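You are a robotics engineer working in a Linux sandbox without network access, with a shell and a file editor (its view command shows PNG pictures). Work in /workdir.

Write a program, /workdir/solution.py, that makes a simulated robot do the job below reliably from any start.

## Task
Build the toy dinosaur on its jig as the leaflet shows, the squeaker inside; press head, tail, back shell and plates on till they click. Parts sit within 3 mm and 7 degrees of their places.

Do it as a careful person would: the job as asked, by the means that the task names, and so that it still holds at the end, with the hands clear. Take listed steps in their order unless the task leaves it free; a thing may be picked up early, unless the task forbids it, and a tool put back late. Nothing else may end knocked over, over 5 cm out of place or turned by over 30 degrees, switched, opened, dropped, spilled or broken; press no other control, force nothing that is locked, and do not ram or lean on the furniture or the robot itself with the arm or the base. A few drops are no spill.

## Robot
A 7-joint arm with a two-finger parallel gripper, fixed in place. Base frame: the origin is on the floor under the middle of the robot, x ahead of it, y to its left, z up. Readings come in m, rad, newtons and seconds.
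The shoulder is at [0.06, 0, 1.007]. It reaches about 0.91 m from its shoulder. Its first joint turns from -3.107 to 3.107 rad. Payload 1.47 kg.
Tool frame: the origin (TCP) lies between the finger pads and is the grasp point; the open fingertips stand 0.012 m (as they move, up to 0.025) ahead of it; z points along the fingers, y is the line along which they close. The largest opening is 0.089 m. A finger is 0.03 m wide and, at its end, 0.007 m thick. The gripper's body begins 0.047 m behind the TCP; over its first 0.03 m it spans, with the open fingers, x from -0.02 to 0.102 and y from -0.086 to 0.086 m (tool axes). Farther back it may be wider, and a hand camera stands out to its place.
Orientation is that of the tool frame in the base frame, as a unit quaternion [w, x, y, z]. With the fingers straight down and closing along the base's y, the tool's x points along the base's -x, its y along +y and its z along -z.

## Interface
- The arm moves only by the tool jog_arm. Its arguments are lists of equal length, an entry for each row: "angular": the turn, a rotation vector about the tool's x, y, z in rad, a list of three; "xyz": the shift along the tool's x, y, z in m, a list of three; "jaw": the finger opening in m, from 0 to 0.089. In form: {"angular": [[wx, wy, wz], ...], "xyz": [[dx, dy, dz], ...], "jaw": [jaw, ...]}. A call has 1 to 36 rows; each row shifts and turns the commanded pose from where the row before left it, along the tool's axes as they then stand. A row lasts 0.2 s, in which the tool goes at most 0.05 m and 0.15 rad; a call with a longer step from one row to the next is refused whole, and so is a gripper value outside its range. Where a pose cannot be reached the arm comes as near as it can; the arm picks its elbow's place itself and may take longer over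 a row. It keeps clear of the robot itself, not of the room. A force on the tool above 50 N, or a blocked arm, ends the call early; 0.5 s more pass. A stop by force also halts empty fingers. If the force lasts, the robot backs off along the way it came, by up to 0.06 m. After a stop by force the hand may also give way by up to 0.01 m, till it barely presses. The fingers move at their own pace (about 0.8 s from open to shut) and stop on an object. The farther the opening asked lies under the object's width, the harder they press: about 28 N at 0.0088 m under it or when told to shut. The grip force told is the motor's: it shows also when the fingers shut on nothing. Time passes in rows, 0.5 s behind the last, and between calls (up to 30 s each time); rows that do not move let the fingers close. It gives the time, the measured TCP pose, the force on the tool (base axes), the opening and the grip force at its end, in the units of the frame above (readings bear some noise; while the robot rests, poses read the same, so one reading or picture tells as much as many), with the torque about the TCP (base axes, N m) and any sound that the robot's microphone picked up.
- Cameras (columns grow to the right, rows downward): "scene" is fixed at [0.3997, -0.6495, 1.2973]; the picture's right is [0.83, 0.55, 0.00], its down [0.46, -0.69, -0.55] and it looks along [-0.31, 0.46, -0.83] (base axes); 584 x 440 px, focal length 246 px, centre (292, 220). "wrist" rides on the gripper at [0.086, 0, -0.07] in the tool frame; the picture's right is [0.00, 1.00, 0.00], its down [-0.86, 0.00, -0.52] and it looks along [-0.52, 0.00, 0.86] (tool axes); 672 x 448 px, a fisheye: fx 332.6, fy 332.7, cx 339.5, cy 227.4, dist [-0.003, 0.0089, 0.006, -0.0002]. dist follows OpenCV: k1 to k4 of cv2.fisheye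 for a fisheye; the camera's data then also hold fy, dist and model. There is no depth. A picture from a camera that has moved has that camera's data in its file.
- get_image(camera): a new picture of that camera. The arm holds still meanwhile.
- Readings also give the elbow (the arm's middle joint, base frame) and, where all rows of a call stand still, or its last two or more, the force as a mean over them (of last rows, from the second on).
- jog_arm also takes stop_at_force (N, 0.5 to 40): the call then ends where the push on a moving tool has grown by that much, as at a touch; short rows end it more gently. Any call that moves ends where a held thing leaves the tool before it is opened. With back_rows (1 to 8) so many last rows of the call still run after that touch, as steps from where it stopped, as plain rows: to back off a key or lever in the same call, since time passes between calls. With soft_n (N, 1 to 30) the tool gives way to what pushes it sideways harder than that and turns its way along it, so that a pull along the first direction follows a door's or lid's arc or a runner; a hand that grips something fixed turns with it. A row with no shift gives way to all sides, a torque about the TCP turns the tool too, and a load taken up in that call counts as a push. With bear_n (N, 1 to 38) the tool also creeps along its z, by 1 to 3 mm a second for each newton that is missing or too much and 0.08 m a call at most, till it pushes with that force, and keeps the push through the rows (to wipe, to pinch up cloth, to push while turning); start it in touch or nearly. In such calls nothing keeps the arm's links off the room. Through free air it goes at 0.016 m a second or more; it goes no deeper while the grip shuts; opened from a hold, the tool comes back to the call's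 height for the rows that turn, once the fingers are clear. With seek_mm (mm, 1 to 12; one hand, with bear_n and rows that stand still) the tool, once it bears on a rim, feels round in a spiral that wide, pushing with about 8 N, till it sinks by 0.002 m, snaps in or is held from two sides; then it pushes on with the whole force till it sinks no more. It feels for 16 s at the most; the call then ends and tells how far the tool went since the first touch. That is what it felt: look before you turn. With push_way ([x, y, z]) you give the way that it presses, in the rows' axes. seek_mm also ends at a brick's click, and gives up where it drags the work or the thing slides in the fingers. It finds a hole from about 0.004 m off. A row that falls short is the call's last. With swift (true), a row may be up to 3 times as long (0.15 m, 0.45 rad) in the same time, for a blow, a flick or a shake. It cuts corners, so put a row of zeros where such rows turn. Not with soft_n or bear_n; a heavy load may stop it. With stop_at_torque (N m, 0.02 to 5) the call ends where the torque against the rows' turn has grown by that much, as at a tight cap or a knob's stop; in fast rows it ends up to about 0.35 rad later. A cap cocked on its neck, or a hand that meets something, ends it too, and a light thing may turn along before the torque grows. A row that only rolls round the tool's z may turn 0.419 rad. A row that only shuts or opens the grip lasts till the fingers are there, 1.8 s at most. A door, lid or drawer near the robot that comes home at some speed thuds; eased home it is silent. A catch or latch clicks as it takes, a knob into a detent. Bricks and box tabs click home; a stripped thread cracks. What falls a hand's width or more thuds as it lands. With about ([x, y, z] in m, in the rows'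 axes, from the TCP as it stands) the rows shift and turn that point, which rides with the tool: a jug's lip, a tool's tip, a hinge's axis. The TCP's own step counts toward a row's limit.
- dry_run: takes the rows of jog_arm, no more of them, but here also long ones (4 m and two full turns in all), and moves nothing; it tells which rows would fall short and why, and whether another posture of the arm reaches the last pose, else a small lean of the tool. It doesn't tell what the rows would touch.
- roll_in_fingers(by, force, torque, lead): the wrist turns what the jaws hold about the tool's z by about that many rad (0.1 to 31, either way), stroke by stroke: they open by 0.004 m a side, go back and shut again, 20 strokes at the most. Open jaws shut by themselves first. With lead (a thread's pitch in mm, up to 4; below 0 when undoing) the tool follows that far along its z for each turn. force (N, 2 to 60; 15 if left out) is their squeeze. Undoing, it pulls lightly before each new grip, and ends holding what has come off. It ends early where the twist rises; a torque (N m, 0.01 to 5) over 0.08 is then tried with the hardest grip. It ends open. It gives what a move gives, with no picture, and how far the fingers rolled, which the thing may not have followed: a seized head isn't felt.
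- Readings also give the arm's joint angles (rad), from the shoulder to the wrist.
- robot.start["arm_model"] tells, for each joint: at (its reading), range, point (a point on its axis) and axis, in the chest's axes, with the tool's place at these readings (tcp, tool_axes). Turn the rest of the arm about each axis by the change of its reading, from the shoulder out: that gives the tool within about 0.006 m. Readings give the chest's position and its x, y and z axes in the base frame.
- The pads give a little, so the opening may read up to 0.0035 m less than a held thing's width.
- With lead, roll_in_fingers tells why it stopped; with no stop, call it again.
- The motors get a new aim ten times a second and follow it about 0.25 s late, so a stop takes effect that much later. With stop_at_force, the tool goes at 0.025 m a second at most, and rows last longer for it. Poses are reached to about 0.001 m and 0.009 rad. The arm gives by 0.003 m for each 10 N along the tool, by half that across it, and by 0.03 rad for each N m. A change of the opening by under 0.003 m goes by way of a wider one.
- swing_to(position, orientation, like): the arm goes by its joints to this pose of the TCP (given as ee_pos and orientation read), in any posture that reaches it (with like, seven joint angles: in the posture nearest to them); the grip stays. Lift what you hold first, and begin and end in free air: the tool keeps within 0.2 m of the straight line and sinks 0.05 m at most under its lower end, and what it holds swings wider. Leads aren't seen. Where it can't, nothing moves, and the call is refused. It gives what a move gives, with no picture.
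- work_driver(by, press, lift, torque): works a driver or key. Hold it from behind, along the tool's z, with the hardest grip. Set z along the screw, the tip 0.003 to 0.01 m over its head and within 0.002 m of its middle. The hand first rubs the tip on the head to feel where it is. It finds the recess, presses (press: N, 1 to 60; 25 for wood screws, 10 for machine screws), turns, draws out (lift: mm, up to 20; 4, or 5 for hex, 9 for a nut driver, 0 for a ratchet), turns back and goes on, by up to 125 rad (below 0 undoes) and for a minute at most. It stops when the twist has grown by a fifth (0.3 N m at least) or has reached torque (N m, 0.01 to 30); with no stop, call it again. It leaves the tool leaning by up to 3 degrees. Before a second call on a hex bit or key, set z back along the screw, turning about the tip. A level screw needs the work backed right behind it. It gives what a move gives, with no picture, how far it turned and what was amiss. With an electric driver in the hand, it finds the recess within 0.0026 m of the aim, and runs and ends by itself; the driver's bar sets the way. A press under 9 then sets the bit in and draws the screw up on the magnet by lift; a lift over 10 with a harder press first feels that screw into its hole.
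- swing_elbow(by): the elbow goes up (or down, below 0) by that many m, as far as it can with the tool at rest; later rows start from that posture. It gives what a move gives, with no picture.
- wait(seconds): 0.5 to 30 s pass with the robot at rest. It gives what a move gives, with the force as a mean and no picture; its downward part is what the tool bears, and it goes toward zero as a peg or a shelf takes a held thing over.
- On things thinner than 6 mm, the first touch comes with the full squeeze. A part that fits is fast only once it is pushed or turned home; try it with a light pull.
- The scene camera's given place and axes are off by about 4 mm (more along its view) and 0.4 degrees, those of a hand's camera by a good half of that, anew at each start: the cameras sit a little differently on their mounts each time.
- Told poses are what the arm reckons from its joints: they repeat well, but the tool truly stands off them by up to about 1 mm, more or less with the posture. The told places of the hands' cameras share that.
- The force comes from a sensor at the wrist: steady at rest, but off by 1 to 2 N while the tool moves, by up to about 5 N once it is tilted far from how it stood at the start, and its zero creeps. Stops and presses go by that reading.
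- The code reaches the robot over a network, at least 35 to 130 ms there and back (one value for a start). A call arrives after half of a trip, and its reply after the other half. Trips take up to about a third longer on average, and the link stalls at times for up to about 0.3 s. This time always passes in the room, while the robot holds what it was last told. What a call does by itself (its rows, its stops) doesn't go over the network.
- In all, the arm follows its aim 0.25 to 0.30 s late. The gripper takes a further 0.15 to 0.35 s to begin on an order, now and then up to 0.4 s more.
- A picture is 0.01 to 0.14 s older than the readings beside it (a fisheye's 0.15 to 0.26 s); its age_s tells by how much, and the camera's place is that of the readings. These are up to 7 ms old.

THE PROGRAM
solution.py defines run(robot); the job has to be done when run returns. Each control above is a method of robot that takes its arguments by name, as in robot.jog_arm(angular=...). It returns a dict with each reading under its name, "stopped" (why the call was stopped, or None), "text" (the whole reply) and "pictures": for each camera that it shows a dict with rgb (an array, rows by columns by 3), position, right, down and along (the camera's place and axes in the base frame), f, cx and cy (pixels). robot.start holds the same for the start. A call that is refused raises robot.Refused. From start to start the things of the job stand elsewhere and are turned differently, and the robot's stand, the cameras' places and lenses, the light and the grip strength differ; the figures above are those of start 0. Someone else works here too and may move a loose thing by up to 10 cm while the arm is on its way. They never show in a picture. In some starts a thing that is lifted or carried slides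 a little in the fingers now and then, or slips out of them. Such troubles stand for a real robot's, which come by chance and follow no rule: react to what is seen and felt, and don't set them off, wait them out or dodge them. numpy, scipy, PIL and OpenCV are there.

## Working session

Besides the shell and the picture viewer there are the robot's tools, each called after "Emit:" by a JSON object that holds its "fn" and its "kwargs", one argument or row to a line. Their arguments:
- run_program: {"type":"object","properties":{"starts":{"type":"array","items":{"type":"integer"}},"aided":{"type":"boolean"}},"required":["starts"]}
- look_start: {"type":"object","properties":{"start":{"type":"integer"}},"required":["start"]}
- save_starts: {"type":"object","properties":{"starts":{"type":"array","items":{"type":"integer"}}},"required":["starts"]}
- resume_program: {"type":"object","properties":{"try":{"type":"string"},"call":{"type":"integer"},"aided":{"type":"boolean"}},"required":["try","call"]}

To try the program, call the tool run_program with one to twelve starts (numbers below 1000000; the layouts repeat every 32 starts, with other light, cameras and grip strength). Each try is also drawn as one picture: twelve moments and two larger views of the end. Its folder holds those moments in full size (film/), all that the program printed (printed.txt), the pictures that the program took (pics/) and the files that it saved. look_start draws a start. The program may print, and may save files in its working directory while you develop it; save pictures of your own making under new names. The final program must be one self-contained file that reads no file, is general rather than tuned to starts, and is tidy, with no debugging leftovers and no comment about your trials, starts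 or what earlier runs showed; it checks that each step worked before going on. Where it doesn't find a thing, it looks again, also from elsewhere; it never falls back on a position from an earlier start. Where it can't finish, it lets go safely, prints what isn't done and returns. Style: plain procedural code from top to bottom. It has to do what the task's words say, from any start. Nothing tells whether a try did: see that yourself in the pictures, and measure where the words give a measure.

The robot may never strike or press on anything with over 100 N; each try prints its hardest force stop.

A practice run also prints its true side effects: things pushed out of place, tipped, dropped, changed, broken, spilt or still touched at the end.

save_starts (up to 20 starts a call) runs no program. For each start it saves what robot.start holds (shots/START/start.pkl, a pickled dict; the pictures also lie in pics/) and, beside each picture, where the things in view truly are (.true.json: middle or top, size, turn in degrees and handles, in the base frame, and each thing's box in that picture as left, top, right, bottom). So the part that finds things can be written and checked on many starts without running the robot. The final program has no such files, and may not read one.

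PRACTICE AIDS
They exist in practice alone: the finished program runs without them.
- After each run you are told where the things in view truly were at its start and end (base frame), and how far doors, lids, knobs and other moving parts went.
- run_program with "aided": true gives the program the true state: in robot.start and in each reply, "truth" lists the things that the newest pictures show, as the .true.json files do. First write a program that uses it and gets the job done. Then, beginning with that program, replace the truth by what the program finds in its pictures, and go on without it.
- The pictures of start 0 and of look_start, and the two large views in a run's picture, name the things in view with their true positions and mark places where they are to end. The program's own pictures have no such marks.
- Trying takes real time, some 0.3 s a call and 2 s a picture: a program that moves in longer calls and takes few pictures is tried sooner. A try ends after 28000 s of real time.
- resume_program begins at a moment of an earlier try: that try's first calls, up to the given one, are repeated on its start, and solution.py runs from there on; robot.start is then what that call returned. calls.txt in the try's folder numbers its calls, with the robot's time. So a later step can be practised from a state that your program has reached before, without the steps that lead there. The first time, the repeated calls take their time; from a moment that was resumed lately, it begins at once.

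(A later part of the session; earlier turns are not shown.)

```bash
cd /workdir && ls && wc -l src/*.py && diff -r src src_v9 && cat mk.sh && cat src/z_run.py
```

```text
__pycache__
dev
mk.sh
pics
runs
shots
show.sh
solution.py
solution_clean_v9.py
src
src_v1
src_v2
src_v3
src_v4
src_v5
src_v6
src_v7
src_v8
src_v9
start0
truth.py
   103 src/0_head.py
    59 src/a_geom.py
   180 src/b_shapes.py
   268 src/c_vision.py
    69 src/d_arm.py
   156 src/e_room.py
   194 src/f_motion.py
   150 src/g_survey.py
   264 src/h_parts.py
   291 src/i_plan.py
   251 src/j_handle.py
   295 src/z_run.py
  2280 total
#!/bin/sh
# usage: mk.sh [dev file ...]  -> solution.py
cd /workdir; cat src/*.py "$@" > solution.py; python3 -m py_compile solution.py && wc -l solution.py


# ---------------------------------------------------------------- the job

def set_up(robot):
    note(robot.start)
    picture = robot.start["pictures"]["wrist"]
    state.update(robot=robot, jaw=WIDE_OPEN, mount_fix=np.eye(4), mat=mat_colour(picture["rgb"]), calibrated=False,
                 shapes=build_shapes(), things=[], held=None, last_seen=None, last_views=[], lost_at=None, upset=False,
                 arm={name: np.array(value) for name, value in robot.start["arm_model"].items()},
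                 chest=np.array(robot.start["chest position"]), mount=inverse(state["tool"]) @ told_camera(picture))
    state["shoulder"] = state["chest"] + state["arm"]["point"][0]
    state["table_height"] = state["shoulder"][2] - SHOULDER_HEIGHT
    state["places"] = [{"step": step, "kind": kind, "on": bearer, "offset": flat_pose(x * MM, y * MM, z * MM, np.radians(yaw)),
                        "part": None, "failures": 0} for step, kind, bearer, x, y, z, yaw in PLACES]


def survey():
    """Finds the table, what stands on it and which way the jig points, and corrects the camera on the jig."""
    for _ in range(3):
        views = first_look()
        if not views:
            break
        find_big_things(views)
        near = []
        for tilts in ((0,), (0,), (0,), (0.6, -0.4, 0.35)) if things("jig") else ():
            near += filter(None, [look_at(things("jig")[0]["T"][:3, 3], near, 0.22, tilts)])
        if len(near) > 1 and calibrate(near):
            for view in views + near:
                view["open"] = open_pixels(view)
            jig = things("jig")[0]
            jig["T"] = right_way_round("jig", jig["T"], near)[0]
            for thing in things("tray", "board", "leaflet"):
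                thing["T"] = fit_flat(thing["kind"], thing["T"], views)[0]
            find_parts(views, state["table"][:3, 3], 0.72, False)
            return True
        state["mount_fix"] = np.eye(4)
    return False


def searches(kind):
    """Ever wider ways to look for a part that isn't where it was; each turn of the loop does one."""
    set_jaw(WIDE_OPEN)
    yield find_parts(overview(travel), state["table"][:3, 3], 0.72, False)
    for x, y in ((0, 0.07), (0.09, 0.03), (0, -0.07), (-0.09, -0.03)):
        yield inspect(carry(things("jig")[0]["T"], [x, y, 0.025]), kind, 0.1)
    depth, width = state["table_size"] - 0.13
    for x in np.linspace(-depth, depth, 3):
        for y in np.linspace(-width, width, 5):
            yield inspect(carry(state["table"], [x, y, 0.015]), kind, 0.17)


def promise(thing, kind):
    """How much a loose thing is worth going to for a part of this kind; one that lies on the jig comes first."""
    near_jig = thing["quality"] > 0.6 and over_jig(middle_of(thing))
    return (thing["likeness"].get(kind, 0) + (thing["kind"] == kind) * (0.3 + 0.8 * near_jig) + 0.1 * (thing is state["last_seen"])
            + (0.2 if thing["sure"] else -0.1 * thing["looks"]) - 0.25 * thing["failures"])


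def find(kind):
    """A loose part of this kind, just seen from close by; None if there is none to be found."""
    wider, least, colour = searches(kind), 0.55, state["shapes"][kind]["colour"]
    for _ in range(70):
        if state["lost_at"] is not None:
            point, state["lost_at"] = state["lost_at"], None
            inspect(point, kind, 0.16)
            state["last_seen"] = None
        likely = [thing for thing in loose(*PARTS_BY_COLOUR[colour]) if not thing["sure"] and thing["looks"] == 0
                  or thing["kind"] == kind and (thing["looks"] < 2 or thing["fitted"] and thing["quality"] > least)]
        if not likely:
            if next(wider, False) is False:
                if least == 0:
                    break
                least = 0
            continue
        part = max(likely, key=lambda thing: promise(thing, kind))
        if part is state["last_seen"] and part["kind"] == kind and (part["sure"] or part["looks"] > 1):
            return part
        point, known = middle_of(part), part["sure"] or not part["fitted"] and part["quality"] > 0.55
        part["fitted"] = False
        seen = inspect(point, kind)
        if seen is None or np.linalg.norm(middle_of(seen) - point) > 0.03:
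            part["looks"] += 1
            state["lost_at"] = point if known else None
    return None


def bearers_of(place):
    """What a place is on, with the parts already built beside it."""
    beside = [other["part"] for other in state["places"] if other["on"] == place["on"] and other["part"] and other is not place]
    return [thing for thing in toy() if thing["kind"] == place["on"]] + beside


def borne(place):
    return any(thing["kind"] == place["on"] for thing in toy())


def goal_of(place):
    return bearers_of(place)[0]["T"] @ place["offset"]


def filled(*kinds):
    return [place for place in state["places"] if place["part"] and (not kinds or place["kind"] in kinds)]


def all_clicked():
    return state["clicks"] >= len(filled(*CLICKING))


def look_over(point, bearers, screens):
    """Two pictures of a point on the toy. The toy's pose is corrected by what they show of the bearers."""
    set_jaw(WIDE_OPEN)
    views = []
    for _ in range(2):
        views += filter(None, [look_at(point, views, 0.18)])
    motion = locate(bearers, views, screens)
    for thing in toy() if motion is not None else ():
        thing["T"] = motion @ thing["T"]
    return views


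def colour_shown(shape, T, views, screens):
    """The share of a part's outline that has the part's colour just inside it."""
    inside = [np.zeros(1)]
    for view in views:
        line = contour(shape, T, view, screens)
        inside.append(sample(view["maps"][shape["colour"]], line["uv"] - 3 * line["normal"])[line["outline"]])
    return np.concatenate(inside).mean()


def sits(part, place, views):
    """How a part sits: "home", "near" enough to be pressed home, or "away". Its pose is brought up to date."""
    kind, shape, goal = part["kind"], part["shape"], goal_of(place)
    screens, sway, found = members(thing for thing in toy() if thing is not part), 0.002 / shape["radius"], []
    for high in (0, 3, 7):
        start = shifted(goal, UP * high * MM)
        motion, quality = fit([(shape, start)], views, [0.002] * 3 + [sway] * 3, widths=(5, 3, 2, 1.5, 1, 1), screens=screens)
        found.append((quality - 0.01 * high, motion @ start))
    quality, T = max(found, key=lambda match: match[0])
    off = (carry(T, shape["middle"]) - carry(goal, shape["middle"])) / MM
    askew = lean(inverse(goal) @ T) if kind in ROUND else np.linalg.norm(turn_vector(inverse(goal) @ T))
    slack = 2 if kind in CLICKING else 1
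    if (quality < 0.45 or np.linalg.norm(off[:2]) > 2.5 * slack or abs(off[2]) > 9 or askew > 0.2 * slack
            or colour_shown(shape, T, views, screens) < 0.3 or kind in MARKS and mark_seen(kind, T, views) < -0.5 and not part["built"]):
        return "away"
    part["T"] = flat_pose(*T[:3, 3], heading(T))
    return "home" if np.linalg.norm(off) < 2.3 and askew < 0.09 else "near"


def check(place):
    """Looks at a part in its place and presses it where it isn't home. One that is elsewhere counts as loose again."""
    part = place["part"]
    for presses in range(3):
        verdict = sits(part, place, look_over(middle_of(part), bearers_of(place), members([part])))
        if verdict == "home" or verdict == "near" and part["kind"] in CLICKING and all_clicked():
            return
        if verdict == "away" and presses:
            break
        if verdict == "near" and presses < 2:
            press(part)
    place.update(part=None, failures=place["failures"] + 1)
    part.update(built=False, sure=False, fitted=False, looks=0)
    state.update(lost_at=middle_of(part), upset=True)


def occupy(place, part):
    """Counts a part as built in, presses it till it clicks and checks it. Parts that rode along on it keep their places."""
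    place["part"], part["built"] = part, True
    for rider in filled():
        if rider["step"] > place["step"] and borne(rider):
            rider["part"]["T"] = goal_of(rider)
    if part["kind"] in CLICKING and not all_clicked():
        press(part)
    check(place)


def look_over_toy():
    jig, top = things("jig")[0], max(thing["T"][2, 3] for thing in toy())
    return look_over(np.append(jig["T"][:2, 3], top + 0.015), [jig], [])


def after_fall(kind):
    """Looks whether a part has fallen onto the toy, or even into its place."""
    views = look_over_toy()
    for place in [place for place in state["places"] if place["kind"] == kind and place["part"] is None and borne(place)]:
        part = new_thing(kind, goal_of(place))
        if sits(part, place, views) != "away":
            state["things"].append(part)
            state["lost_at"] = None
            return occupy(place, part)
    if any(part["kind"] == kind and part["sure"] and over_jig(middle_of(part))
           for part in find_parts(views, middle_of(things("jig")[0]), 0.13, True, kind)):
        state["lost_at"] = None


def review(step):
    """Checks all that can be seen of the toy as far as it is built, since one part may have disturbed another."""
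    views, state["upset"] = look_over_toy(), False
    for place in filled():
        shown = place["step"] <= step and borne(place) and not filled(COVERED_BY.get(place["kind"]))
        if shown and sits(place["part"], place, views) != "home":
            check(place)
    for place in filled(*CLICKING)[::-1]:
        if place["step"] == step and not all_clicked():
            press(place["part"])


def move(part, plan, bearers):
    """Carries a part as planned. Tells whether it got there; the hand is empty afterward in any case."""
    state.update(last_seen=None, upset=on_toy(part))
    if pick_up(part, plan["grip"], plan["pick"]) and deliver(part, plan["place"], bearers):
        if "stop" in plan:
            part.update(history=part["history"] + (plan["stop"],), failures=-1, looks=0)
        return True
    part["failures"] += 1
    if state["held"]:
        state["upset"] = True
        if not give_up(part):
            after_fall(part["kind"])
    return False


def make_room(place):
    """Sets aside the plates that would be out of reach once a head or a tail hangs over them."""
    def shaded(part):
        return shade.query(skin_of(part)[:, :2])[0].min() < 18 * MM

    shade = cKDTree(carry(goal_of(place), state["shapes"][place["kind"]]["skin"])[:, :2])
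    for point, kind in [(middle_of(part), part["kind"]) for part in loose(*PLATES) if shaded(part)]:
        for _ in range(3):
            part = inspect(point, kind)
            plan = part and shaded(part) and plan_step(part, [])
            if not plan or move(part, plan, plan["bearers"]):
                break


def fill(places):
    """Makes one move toward filling one of these places, which all take the same kind of part."""
    part = find(places[0]["kind"])
    if part and state["upset"] and not on_toy(part):
        return review(places[0]["step"])
    plan = part and plan_for(part, [goal_of(place) for place in places])
    if plan and "stroke" in plan:
        places[0]["failures"] += 0.25
        return stroke_over(part, plan)
    state.update(last_seen=None, clicks=min(state["clicks"], len(filled(*CLICKING))))
    if not plan:
        places[0]["failures"] += 1 if part else MOST_FAILURES
        if part:
            part["failures"] += 1
            state["things"] = things(but=[thing for thing in loose() if over_jig(middle_of(thing)) and thing is not part])
        return
    place = min(places, key=lambda place: np.linalg.norm(goal_of(place)[:3, 3] - plan["place"]["goal"][:3, 3]))
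    if not move(part, plan, plan.get("bearers", bearers_of(place))):
        place["failures"] += 1
    elif "stop" in plan:
        place["failures"] += 0.25
    else:
        occupy(place, part)


def build():
    """Fills the places in the leaflet's order. The toy is reviewed after each step of several parts."""
    for _ in range(MOST_MOVES):
        empty = [place for place in state["places"] if place["part"] is None]
        if not empty or empty[0]["failures"] >= MOST_FAILURES:
            return
        places = [place for place in state["places"] if place["step"] == empty[0]["step"]]
        try:
            if empty[0]["kind"] in ON_POSTS:
                make_room(empty[0])
            fill([place for place in empty if place is empty[0] or place["kind"] == empty[0]["kind"] == "leg"])
            if (len(places) > 1 or state["upset"]) and all(place["part"] for place in places):
                review(empty[0]["step"])
        except state["robot"].Refused:
            empty[0]["failures"] += 1
            if state["held"]:
                give_up(state["held"])


def run(robot):
    set_up(robot)
    if not survey():
        print("Not done: the jig was not found.")
        return
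    build()
    set_jaw(WIDE_OPEN)
    travel(*overlook(bearing(state["tool"][:3, 3]), 0.5))
    missing = [place["kind"] for place in state["places"] if place["part"] is None]
    if missing:
        print("Not done, not in place:", ", ".join(missing))
    elif not all_clicked():
        print("All parts are in place, but not every click was heard.")
    else:
        print("The dinosaur is built.")
```

```bash
cd /workdir && cat src/j_handle.py
```

```text
# ---------------------------------------------------------------- handling a part

def holding():
    return state["gap"] > 3 * MM


def narrowed(part):
    """How far the fingers have closed since they gripped the part, as they do where it slides down."""
    return part["gripped"] - state["gap"]


def has_stayed(part):
    """Whether a last picture from above still shows the part where it was seen; its pose is refined by that."""
    view, screens, doubt = take_view(), members(things("board", "tray") + toy()), [0.001] * 3 + [0.02] * 3
    shown = contour(part["shape"], part["T"], view, screens)["length"] > 40
    if shown and part["failures"] < 2 and fit(members([part]), [view], doubt, screens=screens)[1] < 0.4:
        return False
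    part["T"] = fit(members([part]), state["last_views"] + [view], doubt, widths=(2, 1.5, 1, 1), screens=screens)[0] @ part["T"]
    return True


def come_down(tool, opening):
    """Lowers the open fingers round a part; for a grip near the floor they feel for that. Returns the pose reached."""
    slide(shifted(tool, UP * (state["tool"][2, 3] - tool[2, 3])))
    room = floor_room(tool, opening)
    if slide(shifted(tool, UP * 4 * MM), stride=0.005, stop_at_force=5)["stopped"]:
        return None
    if room < 2.5 * MM and push_down(6 * MM + room, 3):
        error = floor_room(state["tool"], opening)
        if error > 3 * MM:
            return None
        tool = shifted(tool, UP * error)
        slide(tool, rest=1)
    elif slide(tool, stride=0.002, rest=1, stop_at_force=4)["stopped"] and state["tool"][2, 3] > tool[2, 3] + 2.5 * MM:
        return None
    return tool


def pick_up(part, grip, pick):
    """Grips a part and lifts it. Tells whether the hand holds it."""
    set_jaw(pick["opening"])
    before = middle_of(part)
    if not travel(pick["above"], pick["joints"]) or not has_stayed(part):
        return False
    tool = come_down(shifted(pick["tool"], middle_of(part) - before), pick["opening"])
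    if tool is not None:
        if part["kind"] in PLATES and grip["style"]:
            set_jaw(grip["width"] - 2 * MM)
        set_jaw(0)
        if abs(state["gap"] - grip["width"]) < max(2.5 * MM, 0.1 * grip["width"]):
            aside = (carry(inverse(state["tool"]) @ tool, grip["pinch"]) - grip["pinch"]) * [1, 0, 1]
            state["held"] = part
            part.update(in_hand=shifted(grip["in_hand"], aside), pinch=grip["pinch"], gripped=state["gap"])
        else:
            set_jaw(max(pick["opening"], state["gap"] + 6 * MM))
    slide(shifted(state["tool"], UP * 0.02), stride=0.008)
    slide(shifted(state["tool"], UP * (pick["above"][2, 3] - state["tool"][2, 3])))
    if state["held"] is None:
        part["history"] += (grip["name"],)
    return state["held"] is not None and holding()


def measure_in_hand(part, view, screens):
    """Finds the held part between the fingers, also where it has slid, swung or twisted. Returns how well it fits there."""
    T, across, pinch = state["tool"] @ part["in_hand"], state["tool"][:3, 1], carry(state["tool"], part["pinch"])
    level = unit(np.cross(UP, across))
    axes = np.column_stack([level, across, np.cross(level, across)])
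    kind, down, best = part["kind"], axes[:, 2] * -np.sign(axes[2, 2]), (0.3, T)
    edgewise = kind in PLATES and abs(T[:3, 1] @ across) < 0.5
    twists = (-0.24, -0.12, 0.12, 0.24) if edgewise or kind in ON_POSTS + SHELLS else ()
    twist_axis = T[:3, 1 if edgewise else 0 if kind in SHELLS else 2]
    swings = (-0.6, -0.45, -0.3, -0.15, 0.15, 0.3, 0.45, 0.6)
    rounds = ([(0, slid, 0, 0) for slid in (0, 3, 6, 9, 12)],
              [(0, slid, 0, 0) for slid in (-4, -8)] + [(aside, slid, 0, 0) for aside in (-8, -4, 4, 8) for slid in (0, 4, 8)]
              + [(0, slid, 0, twisted) for slid in (0, 4) for twisted in twists],
              [(0, slid, swung, 0) for slid in (0, 5, 10) for swung in swings],
              [(0, 0, swung, twisted) for swung in swings[2:6] for twisted in twists])
    for guessed in rounds:
        for aside, slid, swung, twisted in guessed:
            R = turn(swung * across + twisted * twist_axis)
            start = pose(pinch + (aside * level + slid * down) * MM, R) @ pose(-pinch) @ T
            odd = bool(aside or swung or twisted)
            moved = odd or slid != 0
            doubt = np.array([0.0008 + 0.001 * odd, 0.0004, 0.001 + 0.001 * moved, 0.008, 0.015 + 0.04 * moved, 0.015])
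            if edgewise or twisted:
                doubt[[1, 3, 5]] += 0.0005, 0.04, 0.04
            motion, quality = fit([(part["shape"], start)], [view], doubt, axes, (5, 3, 2, 1.5, 1, 1), screens)
            placed = carry(start @ inverse(T), pinch)
            strain = max(0, np.linalg.norm(carry(motion, placed) - placed) / MM - 1.5)
            sunk = abs((carry(motion, placed) - pinch) @ down) / MM if kind in PLATES and narrowed(part) < MM else 0
            unlikely = 0.05 * moved + 0.05 * odd + 0.08 * strain + 0.03 * max(0, sunk - 2.5)
            best = max(best, (quality - unlikely, motion @ start), key=lambda found: found[0])
        if best[0] > (0.56 if kind == "back" else 0.48):
            break
    part["in_hand"] = inverse(state["tool"]) @ best[1]
    return best[0]


def locate(group, views, screens):
    """How far things that are joined stand off from where they were taken to be; None if the views don't show them."""
    near, far = (5, 3, 2, 1.5, 1, 1), (16, 11, 7, 5, 3, 2, 1.5, 1, 1)
    for used, widths, doubt, least in ((group, near, 0.001, 0.5), (group, far, 0.008, 0.5), (group[:1], near, 0.001, 0.43)):
        others = members(thing for thing in toy() if not any(thing is other for other in used))
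        spread = [doubt, doubt, 0.0006, 0.001, 0.001, 10 * doubt]
        motion, quality = fit(members(used), views, spread, widths=widths, screens=others + screens)
        if quality > least:
            return motion
    return None


def aim(part, goal, bearers):
    """Measures the held part and its goal in one picture. Returns the goal as seen; None if either isn't where it should be.

    A head or a tail in the hand, alone or on its belly shell, may hide the goal; the goal's known place has to do then.
    """
    view = take_view()
    if not holding():
        return None
    found = measure_in_hand(part, view, members(bearers)) > 0.4
    if not bearers:
        return goal
    if not found and narrowed(part) > 2.5 * MM:
        return None
    screens = [(part["shape"], state["tool"] @ part["in_hand"])]
    motion = locate(bearers, [view], screens)
    if motion is not None:
        return motion @ goal
    covered = part["kind"] in ON_POSTS and contour(bearers[0]["shape"], bearers[0]["T"], view, screens)["length"] < 200
    return goal if covered or bearers[0]["kind"] == "jig" and filled(*ON_POSTS) else None


def short_of(part, goal):
    """How far the held part is above its goal."""
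    return (state["tool"] @ part["in_hand"])[2, 3] - goal[2, 3]


def hover(part, goal, height, aside=(0, 0)):
    """Brings the part over its goal, or a little aside (mm along and across the camera's line). Tells whether it was free to go."""
    across = unit(state["tool"][:3, 1] * [1, 1, 0])
    T = shifted(goal, UP * height + (aside[0] * np.cross(across, UP) + aside[1] * across) * MM) @ inverse(part["in_hand"])
    if slide(T, stride=0.005, rest=1, stop_at_force=5)["stopped"]:
        slide(shifted(state["tool"], UP * 8 * MM), stride=0.004)
        return False
    return True


def push_in(part, goal, clicks):
    """Lowers the held part from just over its socket. Tells whether it went in. A head or tail is only started on its post."""
    (entry, inside), before = np.multiply(SOCKETS[part["kind"]][:2], MM), state["clicks"]
    if part["kind"] in ON_POSTS:
        push_down(short_of(part, goal) - LET_GO[part["kind"]][0][0] * MM, 4)
        return short_of(part, goal) < inside
    for force in (3, 5, 8):
        if not push_down(short_of(part, goal) + 9 * MM, force) or not holding():
            return False
        short = short_of(part, goal)
        if state["clicks"] > before and short < entry - 1.5 * MM:
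            return True
        if short < 1.2 * MM and not clicks or force > 3 and short > inside:
            break
    return short < inside


def set_in(part, goal, seen, bearers):
    """Sets the held part into its socket, feeling round where it meets the rim. Returns its pose there, or None."""
    entry, clicks = SOCKETS[part["kind"]][0] * MM, part["kind"] in CLICKING and bearers[0]["kind"] != "board"
    blocked = 0
    for aside in FEELERS:
        blocked += not hover(part, seen, entry + 6 * MM)
        again = aim(part, goal, bearers)
        if not holding() or blocked > 2:
            break
        seen = seen if again is None else again
        if hover(part, seen, entry + 4 * MM, aside) and push_in(part, seen, clicks):
            return seen
        slide(shifted(state["tool"], UP * max(0, entry + 6 * MM - short_of(part, seen))), stride=0.004)
    return None


def let_go(part, T, opening, away):
    """Opens the fingers and draws the hand away, out of reach of the part."""
    set_jaw(max(opening, state["gap"] + 4.5 * MM))
    state["held"], part["T"], part["sure"], part["fitted"] = None, T, False, False
    slide(shifted(state["tool"], away), stride=0.008)
    rise()


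def deliver(part, place, bearers):
    """Carries the held part to where it goes, sets it there and lets go. Tells whether all that went well."""
    rise()
    seen = aim(part, place["goal"], bearers) if holding() and travel(place["above"], place["joints"]) and holding() else None
    if seen is None:
        return False
    hover(part, seen, short_of(part, seen))
    if bearers:
        seen = set_in(part, place["goal"], seen, bearers)
    elif hover(part, seen, 16 * MM):
        push_down(short_of(part, seen) + 12 * MM, 2.5)
    if seen is None or not holding():
        return False
    let_go(part, seen, place["opening"], UP * 0.02 if bearers else -0.03 * state["tool"][:3, 2])
    return True


def give_up(part):
    """Frees the hand after a move that went wrong: it sets the part down (and returns True), or notes where it fell."""
    if holding():
        rise()
        measure_in_hand(part, take_view(), [])
        spot, grip = free_spots(part)[0], {"in_hand": part["in_hand"], "width": state["gap"]}
        for R in (np.eye(3), part["T"][:3, :3], (state["tool"] @ part["in_hand"])[:3, :3]):
            place = holding() and plan_place(part, grip, set_down(part, R, spot), site(spot, part, True), state["joints"], 20)
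            if place and deliver(part, place, []):
                return True
    if holding() and push_down(0.2, 3):
        let_go(part, state["tool"] @ part["in_hand"], 0, UP * 0.02)
        return True
    print(f"The {part['kind']} has slipped out of the fingers.")
    part["T"] = state["tool"] @ part["in_hand"]
    state.update(held=None, things=things(but=[part]), lost_at=np.append(middle_of(part)[:2], state["table_height"] + 0.015))
    slide(shifted(state["tool"], UP * 0.02))
    rise()
    return False


def approach(plan, height):
    """Brings the shut fingertips to a height over the place that they are to touch. Tells whether nothing was in the way."""
    set_jaw(0)
    return (travel(plan["above"], plan["joints"])
            and not slide(shifted(plan["tool"], UP * height), stride=0.005, stop_at_force=4)["stopped"])


def stroke_over(part, plan):
    """Rolls or draws a part along under the shut fingertips."""
    if approach(plan, 6 * MM) and push_down(12 * MM, 3):
        slide(shifted(state["tool"], plan["stroke"]), stride=0.0012, bear_n=4, push_way=(-state["tool"][2, :3]).tolist())
    rise()
    part.update(sure=False, fitted=False, looks=0, failures=0, history=part["history"] + ("stroke",))
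    state.update(last_seen=None, upset=over_jig(middle_of(part)))


def press(part):
    """Presses a part home with the shut fingertips, harder each time, till it clicks."""
    plan, before = plan_press(part), state["clicks"]
    forces = (3, 6, 9, 12, 16) if part["kind"] in ON_POSTS + ("back", "large plate") else (3, 6)
    for force in forces if plan and approach(plan, 12 * MM) else ():
        if not push_down(state["tool"][2, 3] - plan["tool"][2, 3] + 9 * MM, force) or state["clicks"] != before:
            break
    rise()
```

```bash
cd /workdir && cat src/0_head.py src/d_arm.py && ls runs | tail -50 && grep -l pop runs/*/trace.txt
```

```text
"""Builds the toy dinosaur on its jig: legs, belly shell, squeaker, head, tail, back shell and five plates.

Everything is found with the wrist camera, by fitting the parts' shapes to the edges in its pictures. Each part is
gripped in a way that suits both where it lies and where it goes, is measured again in the hand, is set in by feel,
and is checked by sight (and by its click) before the next one is fetched.
"""
import cv2
import numpy as np
from scipy import ndimage
from scipy.spatial import ConvexHull, cKDTree
from scipy.spatial.transform import Rotation

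MM = 0.001
UP = np.array([0.0, 0.0, 1.0])

# The toy, in mm. On the jig and on the shells x points to the head.
LEG_SPOTS = ((34.4, 15.7), (34.4, -15.7), (-34.4, 19.2), (-34.4, -19.2))
POST_X = 36.3
# The places in the leaflet's order: the step, the part, what bears it, and its x, y, z and turn (degrees) on that.
PLACES = ([(0, "leg", "jig", x, y, 14.4, 0) for x, y in LEG_SPOTS]
          + [(1, "belly", "jig", 0, 0, 32.9, 0), (2, "squeaker", "belly", 0, 0, 22, 0), (3, "head", "belly", POST_X, 0, 22, 0),
             (3, "tail", "belly", -POST_X, 0, 22, 180), (4, "back", "belly", 0, 0, 31, 0)]
          + [(5, size + " plate", "back", x, 0, z, 0) for size, x, z in (
              ("small", -44.3, 28.7), ("medium", -23.1, 32), ("large", 0, 32.8), ("medium", 23.1, 32), ("small", 44.3, 28.7))])
COVERED_BY = {"leg": "belly", "belly": "back", "squeaker": "back", "head": "back", "tail": "back"}
RAIL_Y = 58.2
RAIL_SLOTS = (("medium plate", -76.1, 5.45), ("small plate", -38.05, 4.45), ("large plate", 0, 6.45),
              ("small plate", 38.05, 4.45), ("medium plate", 76.1, 5.45))
FLAT_TOPS = {"jig": [(95, 55, 0, 14)], "tray": [(148, 88, 0, 4)], "board": [(100, 85, 0, 6), (95.2, 11.1, RAIL_Y, 18)]}
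# What tells one end from the other (red arrow, hole, orange top): its place and radius, and how it shows.
MARKS = {"jig": ((75.6, 0, 14.1), 6, "warmth"), "belly": ((22.0, 0, 22.2), 5.5, "warmth"),
         "leg": ((0, 0, 28), 7.5, "darkness"), "squeaker": ((0, 0, 25), 12, "warmth")}
MARK_CONTRAST = 0.25
USUAL_MAT = np.array([-0.23, -0.13, 4.86])
PLATES = ("small plate", "medium plate", "large plate")
PLATE_EDGE = 76.5
ROUND = ("leg", "squeaker")
ON_POSTS = ("head", "tail")
SHELLS = ("belly", "back")
TWO_WAY = PLATES + ("back",)
# A small part also fits inside a big one's outline, so the big ones get a start.
SIZE_BONUS = {"back": 0.2, "head": 0.1, "tail": 0.09}
CLICKING = PLATES + ON_POSTS + ("back",)
# For each part: how far above its seat it meets the socket, how near to its seat it is surely in, and the height on
# its axis at which fingertips press on it (mm).
SOCKETS = {"leg": (6, 3.2, 28), "belly": (10, 4.5, 27), "squeaker": (5, 2.5, 25), "head": (14, 10.4, 15), "tail": (14, 10.4, 15),
           "back": (8, 3.8, 42.3), "small plate": (11, 6.5, 29), "medium plate": (11, 6.5, 36), "large plate": (11, 6.5, 43)}
# Where a part meets a rim, it is tried this far aside (mm, along and across the camera's line).
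FEELERS = ((0, 0), (1.3, 0), (-1.3, 0), (0, 1.3), (0, -1.3), (2.5, 0), (-2.5, 0), (1.5, 2), (-1.5, 2), (-1.5, -2), (1.5, -2))
PARTS_BY_COLOUR = {"teal": ("back", "head", "tail", "leg"), "red": PLATES, "black": ("squeaker",), "cream": ("belly",)}

# Grips: a cost, the closing line's turn about the part's z and x (degrees), the x and z of the pinch, the width there,
# and how far the fingertips may reach past the pinch, the best first (mm).
GRIPS = {
    "leg": [(0, 0, 0, 0, 20, 22.5, (8, 5, 3)), (4, 0, 90, 0, 14, 28, (5,)), (4, 0, 180, 0, 8, 23.8, (6, 4))],
    "squeaker": [(0, 0, 0, 0, 18, 25.8, (6, 4.5, 3)), (4, 0, 90, 0, 12.5, 25, (5,)), (4, 0, 180, 0, 7, 25.8, (6, 4))],
    "belly": [(0, 0, 0, 0, 33, 58.6, (9, 6, 3))] + [(4, 0, roll, 0, 29, 60, (7, 4)) for roll in (-20, -10, 10, 20)],
    "back": [(0, 0, 0, 0, 14, 59, (6, 4, 2))] + [(4, 0, roll, 0, 13, 60, (5, 3)) for roll in (-14, -8, 8, 14)],
    "head": [(0, 0, 0, 0, 11, 18.3, (5, 3, 1.5)), (3.5, 0, 0, 53, 14, 27, (9, 6, 3))]
            + [(4, 0, roll, 53, 14, 27.4, (6, 3)) for roll in (-20, -10, 10, 20)],
    "tail": [(0, 0, 0, 0, 11, 18.6, (5, 3, 1.5)), (3.5, 0, 0, 42, 8, 15, (5, 3))]
            + [(4, 0, roll, 42, 8, 15.2, (3, 1.5)) for roll in (-10, 10)] + [(4, spin, 0, 0, 11, 18.8, (5, 3)) for spin in (-20, 20)],
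    "small plate": [(0, 0, 0, 0, 17.6, 10, (5, 4, 2.5)), (2.5, 90, 0, 0, 17.6, 15.8, (4, 2.5)), (6, 0, 90, 0, 14.5, 29, (3,))],
    "medium plate": [(0, 0, 0, 0, 20.4, 10, (7, 5, 3)), (2.5, 90, 0, 0, 20.4, 19.2, (4, 2.5)), (6, 0, 90, 0, 18, 36, (3,))],
    "large plate": [(0, 0, 0, 0, 23.2, 10, (9, 6, 3)), (2.5, 90, 0, 0, 23.2, 22.2, (4, 2.5)), (6, 0, 90, 0, 21.5, 43, (3,))],
}
# Where along its x (mm) a long part that has rolled over is gripped; at the first of these it is rolled back.
WAISTS = {"head": (22, 53), "tail": (30, 45), "belly": (0, 33, -33), "back": (0, 33, -33)}
STROKE = 0.023
# Ways to touch a part with the shut fingertips: the hand's tilt (rad), and the spot along them (mm) that touches.
TOUCHES = ((0, 0), (0, 5), (0, -5), (0, 9), (0, -9), (0.3, -12), (0.3, -9), (0.55, -13), (0.8, -14), (1.05, -14.5))
# Where the fingers can't follow a part all the way in, they may let go higher: heights (mm) and their costs.
LET_GO = {"head": ((4.5, 0),), "tail": ((4.5, 0),), "leg": ((0, 0), (2, 1)), "squeaker": ((0, 0), (2, 1)),
          **{plate: ((0, 0), (2, 0.6), (4, 1.4)) for plate in PLATES}}
LET_GO_ON_TABLE = ((0, 0), (5, 3), (12, 6))
# The hand keeps this much farther (mm) from the leaflet and from built parts that a touch would upset.
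KEEP_OFF = {"leaflet": 8, "head": 4, "tail": 4, **dict.fromkeys(PLATES, 3)}

# What the big things look like from above: a colour between an outer and an inner oblong (half sizes and y, in mm).
FOOTPRINTS = {"leaflet": [("pale", (208, 15, 15), (0, 0, 0)), ("mat", (235, 22, -5), (214, 50, 46))],
              "tray": [("yellow", (154, 94, 0), (142, 82, 0)), ("pale", (135, 75, 0), (0, 0, 0))],
              "board": [("pale", (98, 83, 0), (0, 0, 0)), ("mat", (115, 100, 0), (103, 88, 0))],
              "jig": [("pale", (93, 53, 0), (0, 0, 0)), ("mat", (110, 70, 0), (98, 58, 0))]}

# The robot.
UPPER_ARM, FOREARM, WRIST_OFFSET, HAND_LENGTH = 0.2977, 0.3512, 0.076, 0.247
UPPER_ARM_BEND, FOREARM_BEND = 0.1773, 0.2225
SHOULDER_HEIGHT = 0.267
WIDE_OPEN = 0.089
SEEN_BOXES = 6
HAND_SLACK = np.array([0, 0] + [3] * 10) * MM
FLOOR_SLACK = np.array([-0.4, 0] + [3] * 10) * MM
MOUNT_DOUBT = np.array([0.004, 0.004, 0.005, 0.008, 0.008, 0.008])
VIEW_DOUBT = np.array([0.3, 0.3, 1.2]) * MM

# Maps of the room.
CELL, MAP_CELLS = 0.005, 520
TRAVEL_HEIGHT = 0.06
SAG = 0.015

MOST_FAILURES, MOST_MOVES = 8, 70

state = {}


# ---------------------------------------------------------------- the arm's and the hand's shape

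def tip_reach(gap):
    """How far the fingertips stand ahead of the TCP at this opening."""
    return np.sqrt(0.055 ** 2 - (gap / 2 - 0.009) ** 2) - 0.0297


def hand_boxes(gap, grow=0.0):
    """Boxes (lowest and highest corner, tool frame) round the half of the hand with y above 0."""
    y, z = gap / 2 / MM, tip_reach(gap) / MM
    boxes = np.array([
        [(-15, y, z - 40), (15, y + 7, z)],
        [(-11, y + 7, z - 42), (11, y + 14, z - 7)],
        [(-15, y + 2, z - 56), (15, y + 19, z - 38)],
        [(-11, y + 12, z - 70), (11, y + 35, z - 47)],
        [(-15, min(y + 2, y / 2 + 8), -60), (15, max(y + 14, 26), z - 50)],
        [(-20, -1, -77), (20, 52, -47)],
        [(-52, -1, -105), (31, 54, -77)],
        [(-59, -1, -150), (39, 54, -105)],
        [(-14, 40, -100), (14, y + 42, z - 55)],
        [(70, -1, -102), (114, 18, -60)],
        [(30, -1, -140), (100, 8, -85)],
        [(-71, -1, -300), (47, 58, -150)]]) * MM
    return boxes + grow * np.array([[-1], [1]])


def arm_at(joints):
    """The tool's pose, the elbow and the wrist for these joint angles."""
    model = state["arm"]
    T, places = pose(state["chest"]), []
    for angle, point, axis in zip(joints - model["at"], model["point"], model["axis"]):
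        places.append(carry(T, point))
        R = turn(unit(axis) * angle)
        T = T @ pose(point - R @ point, R)
    return T @ pose(model["tcp"], model["tool_axes"].T), places[3], places[5]


def postures(T):
    """The elbow-up postures that reach a tool pose, each as joint angles, elbow, wrist and the reach to spare."""
    x, y, z = T[:3, :3].T
    angles = np.arange(-3.05, 3.06, 0.1)

    def solve(roll):
        offset = np.cos(roll)[:, None] * x - np.sin(roll)[:, None] * y
        wrist = T[:3, 3] - HAND_LENGTH * z - WRIST_OFFSET * offset - state["shoulder"]
        span = np.linalg.norm(wrist, axis=1)
        climb, out = np.arcsin(wrist[:, 2] / span), unit(wrist * [1, 1, 0])
        upper = climb + np.arccos(np.clip((UPPER_ARM ** 2 + span ** 2 - FOREARM ** 2) / (2 * UPPER_ARM * span), -1, 1))
        fore = climb - np.arccos(np.clip((FOREARM ** 2 + span ** 2 - UPPER_ARM ** 2) / (2 * FOREARM * span), -1, 1)) - FOREARM_BEND
        return wrist, span, out, upper, fore, np.cos(fore)[:, None] * out + np.sin(fore)[:, None] * UP, offset

    *_, forearm, offset = solve(angles)
    skew = np.einsum("ij,ij->i", forearm, np.cross(z, offset))
    at = np.flatnonzero(skew[:-1] * skew[1:] < 0)
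    rolls = angles[at] + 0.1 * skew[at] / (skew[at] - skew[at + 1])
    found = []
    for roll, wrist, span, out, upper, fore, forearm, offset in zip(rolls, *solve(rolls)):
        level, hinge = np.cross(UP, out), np.cross(offset, z)
        lift = np.pi / 2 - upper - UPPER_ARM_BEND
        joints = np.array([np.arctan2(out[1], out[0]), lift, 0, np.pi / 2 - lift - fore,
                           np.arctan2(np.cross(level, hinge) @ forearm, level @ hinge),
                           np.arctan2(forearm @ offset, forearm @ z), roll])
        low, high = state["arm"]["range"].T
        if span < UPPER_ARM + FOREARM and np.all((joints > low + 0.05) & (joints < high - 0.05)):
            elbow = state["shoulder"] + UPPER_ARM * (np.cos(upper) * out + np.sin(upper) * UP)
            found.append({"joints": joints, "elbow": elbow, "wrist": wrist + state["shoulder"], "spare": UPPER_ARM + FOREARM - span})
    return found
042_start458
042_start459
043_start460
043_start461
043_start462
043_start463
043_start464
043_start465
043_start466
043_start467
043_start468
043_start469
043_start470
043_start471
044_start471
044_start472
044_start473
044_start474
044_start475
044_start476
044_start477
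044_start478
044_start479
044_start480
044_start481
044_start482
045_start483
045_start484
045_start485
045_start486
045_start487
045_start488
045_start489
045_start490
045_start491
045_start492
045_start493
045_start494
046_start495
046_start496
046_start497
046_start498
046_start499
046_start500
046_start501
046_start502
046_start503
046_start504
046_start505
046_start506
runs/022_start0/trace.txt
runs/022_start28/trace.txt
runs/024_start125/trace.txt
runs/029_start169/trace.txt
runs/029_start191/trace.txt
runs/030_start200/trace.txt
runs/030_start214/trace.txt
runs/032_start243/trace.txt
runs/032_start254/trace.txt
runs/034_start337/trace.txt
runs/035_start354/trace.txt
runs/038_start436/trace.txt
runs/039_start435/trace.txt
runs/040_start437/trace.txt
runs/046_start503/trace.txt
```

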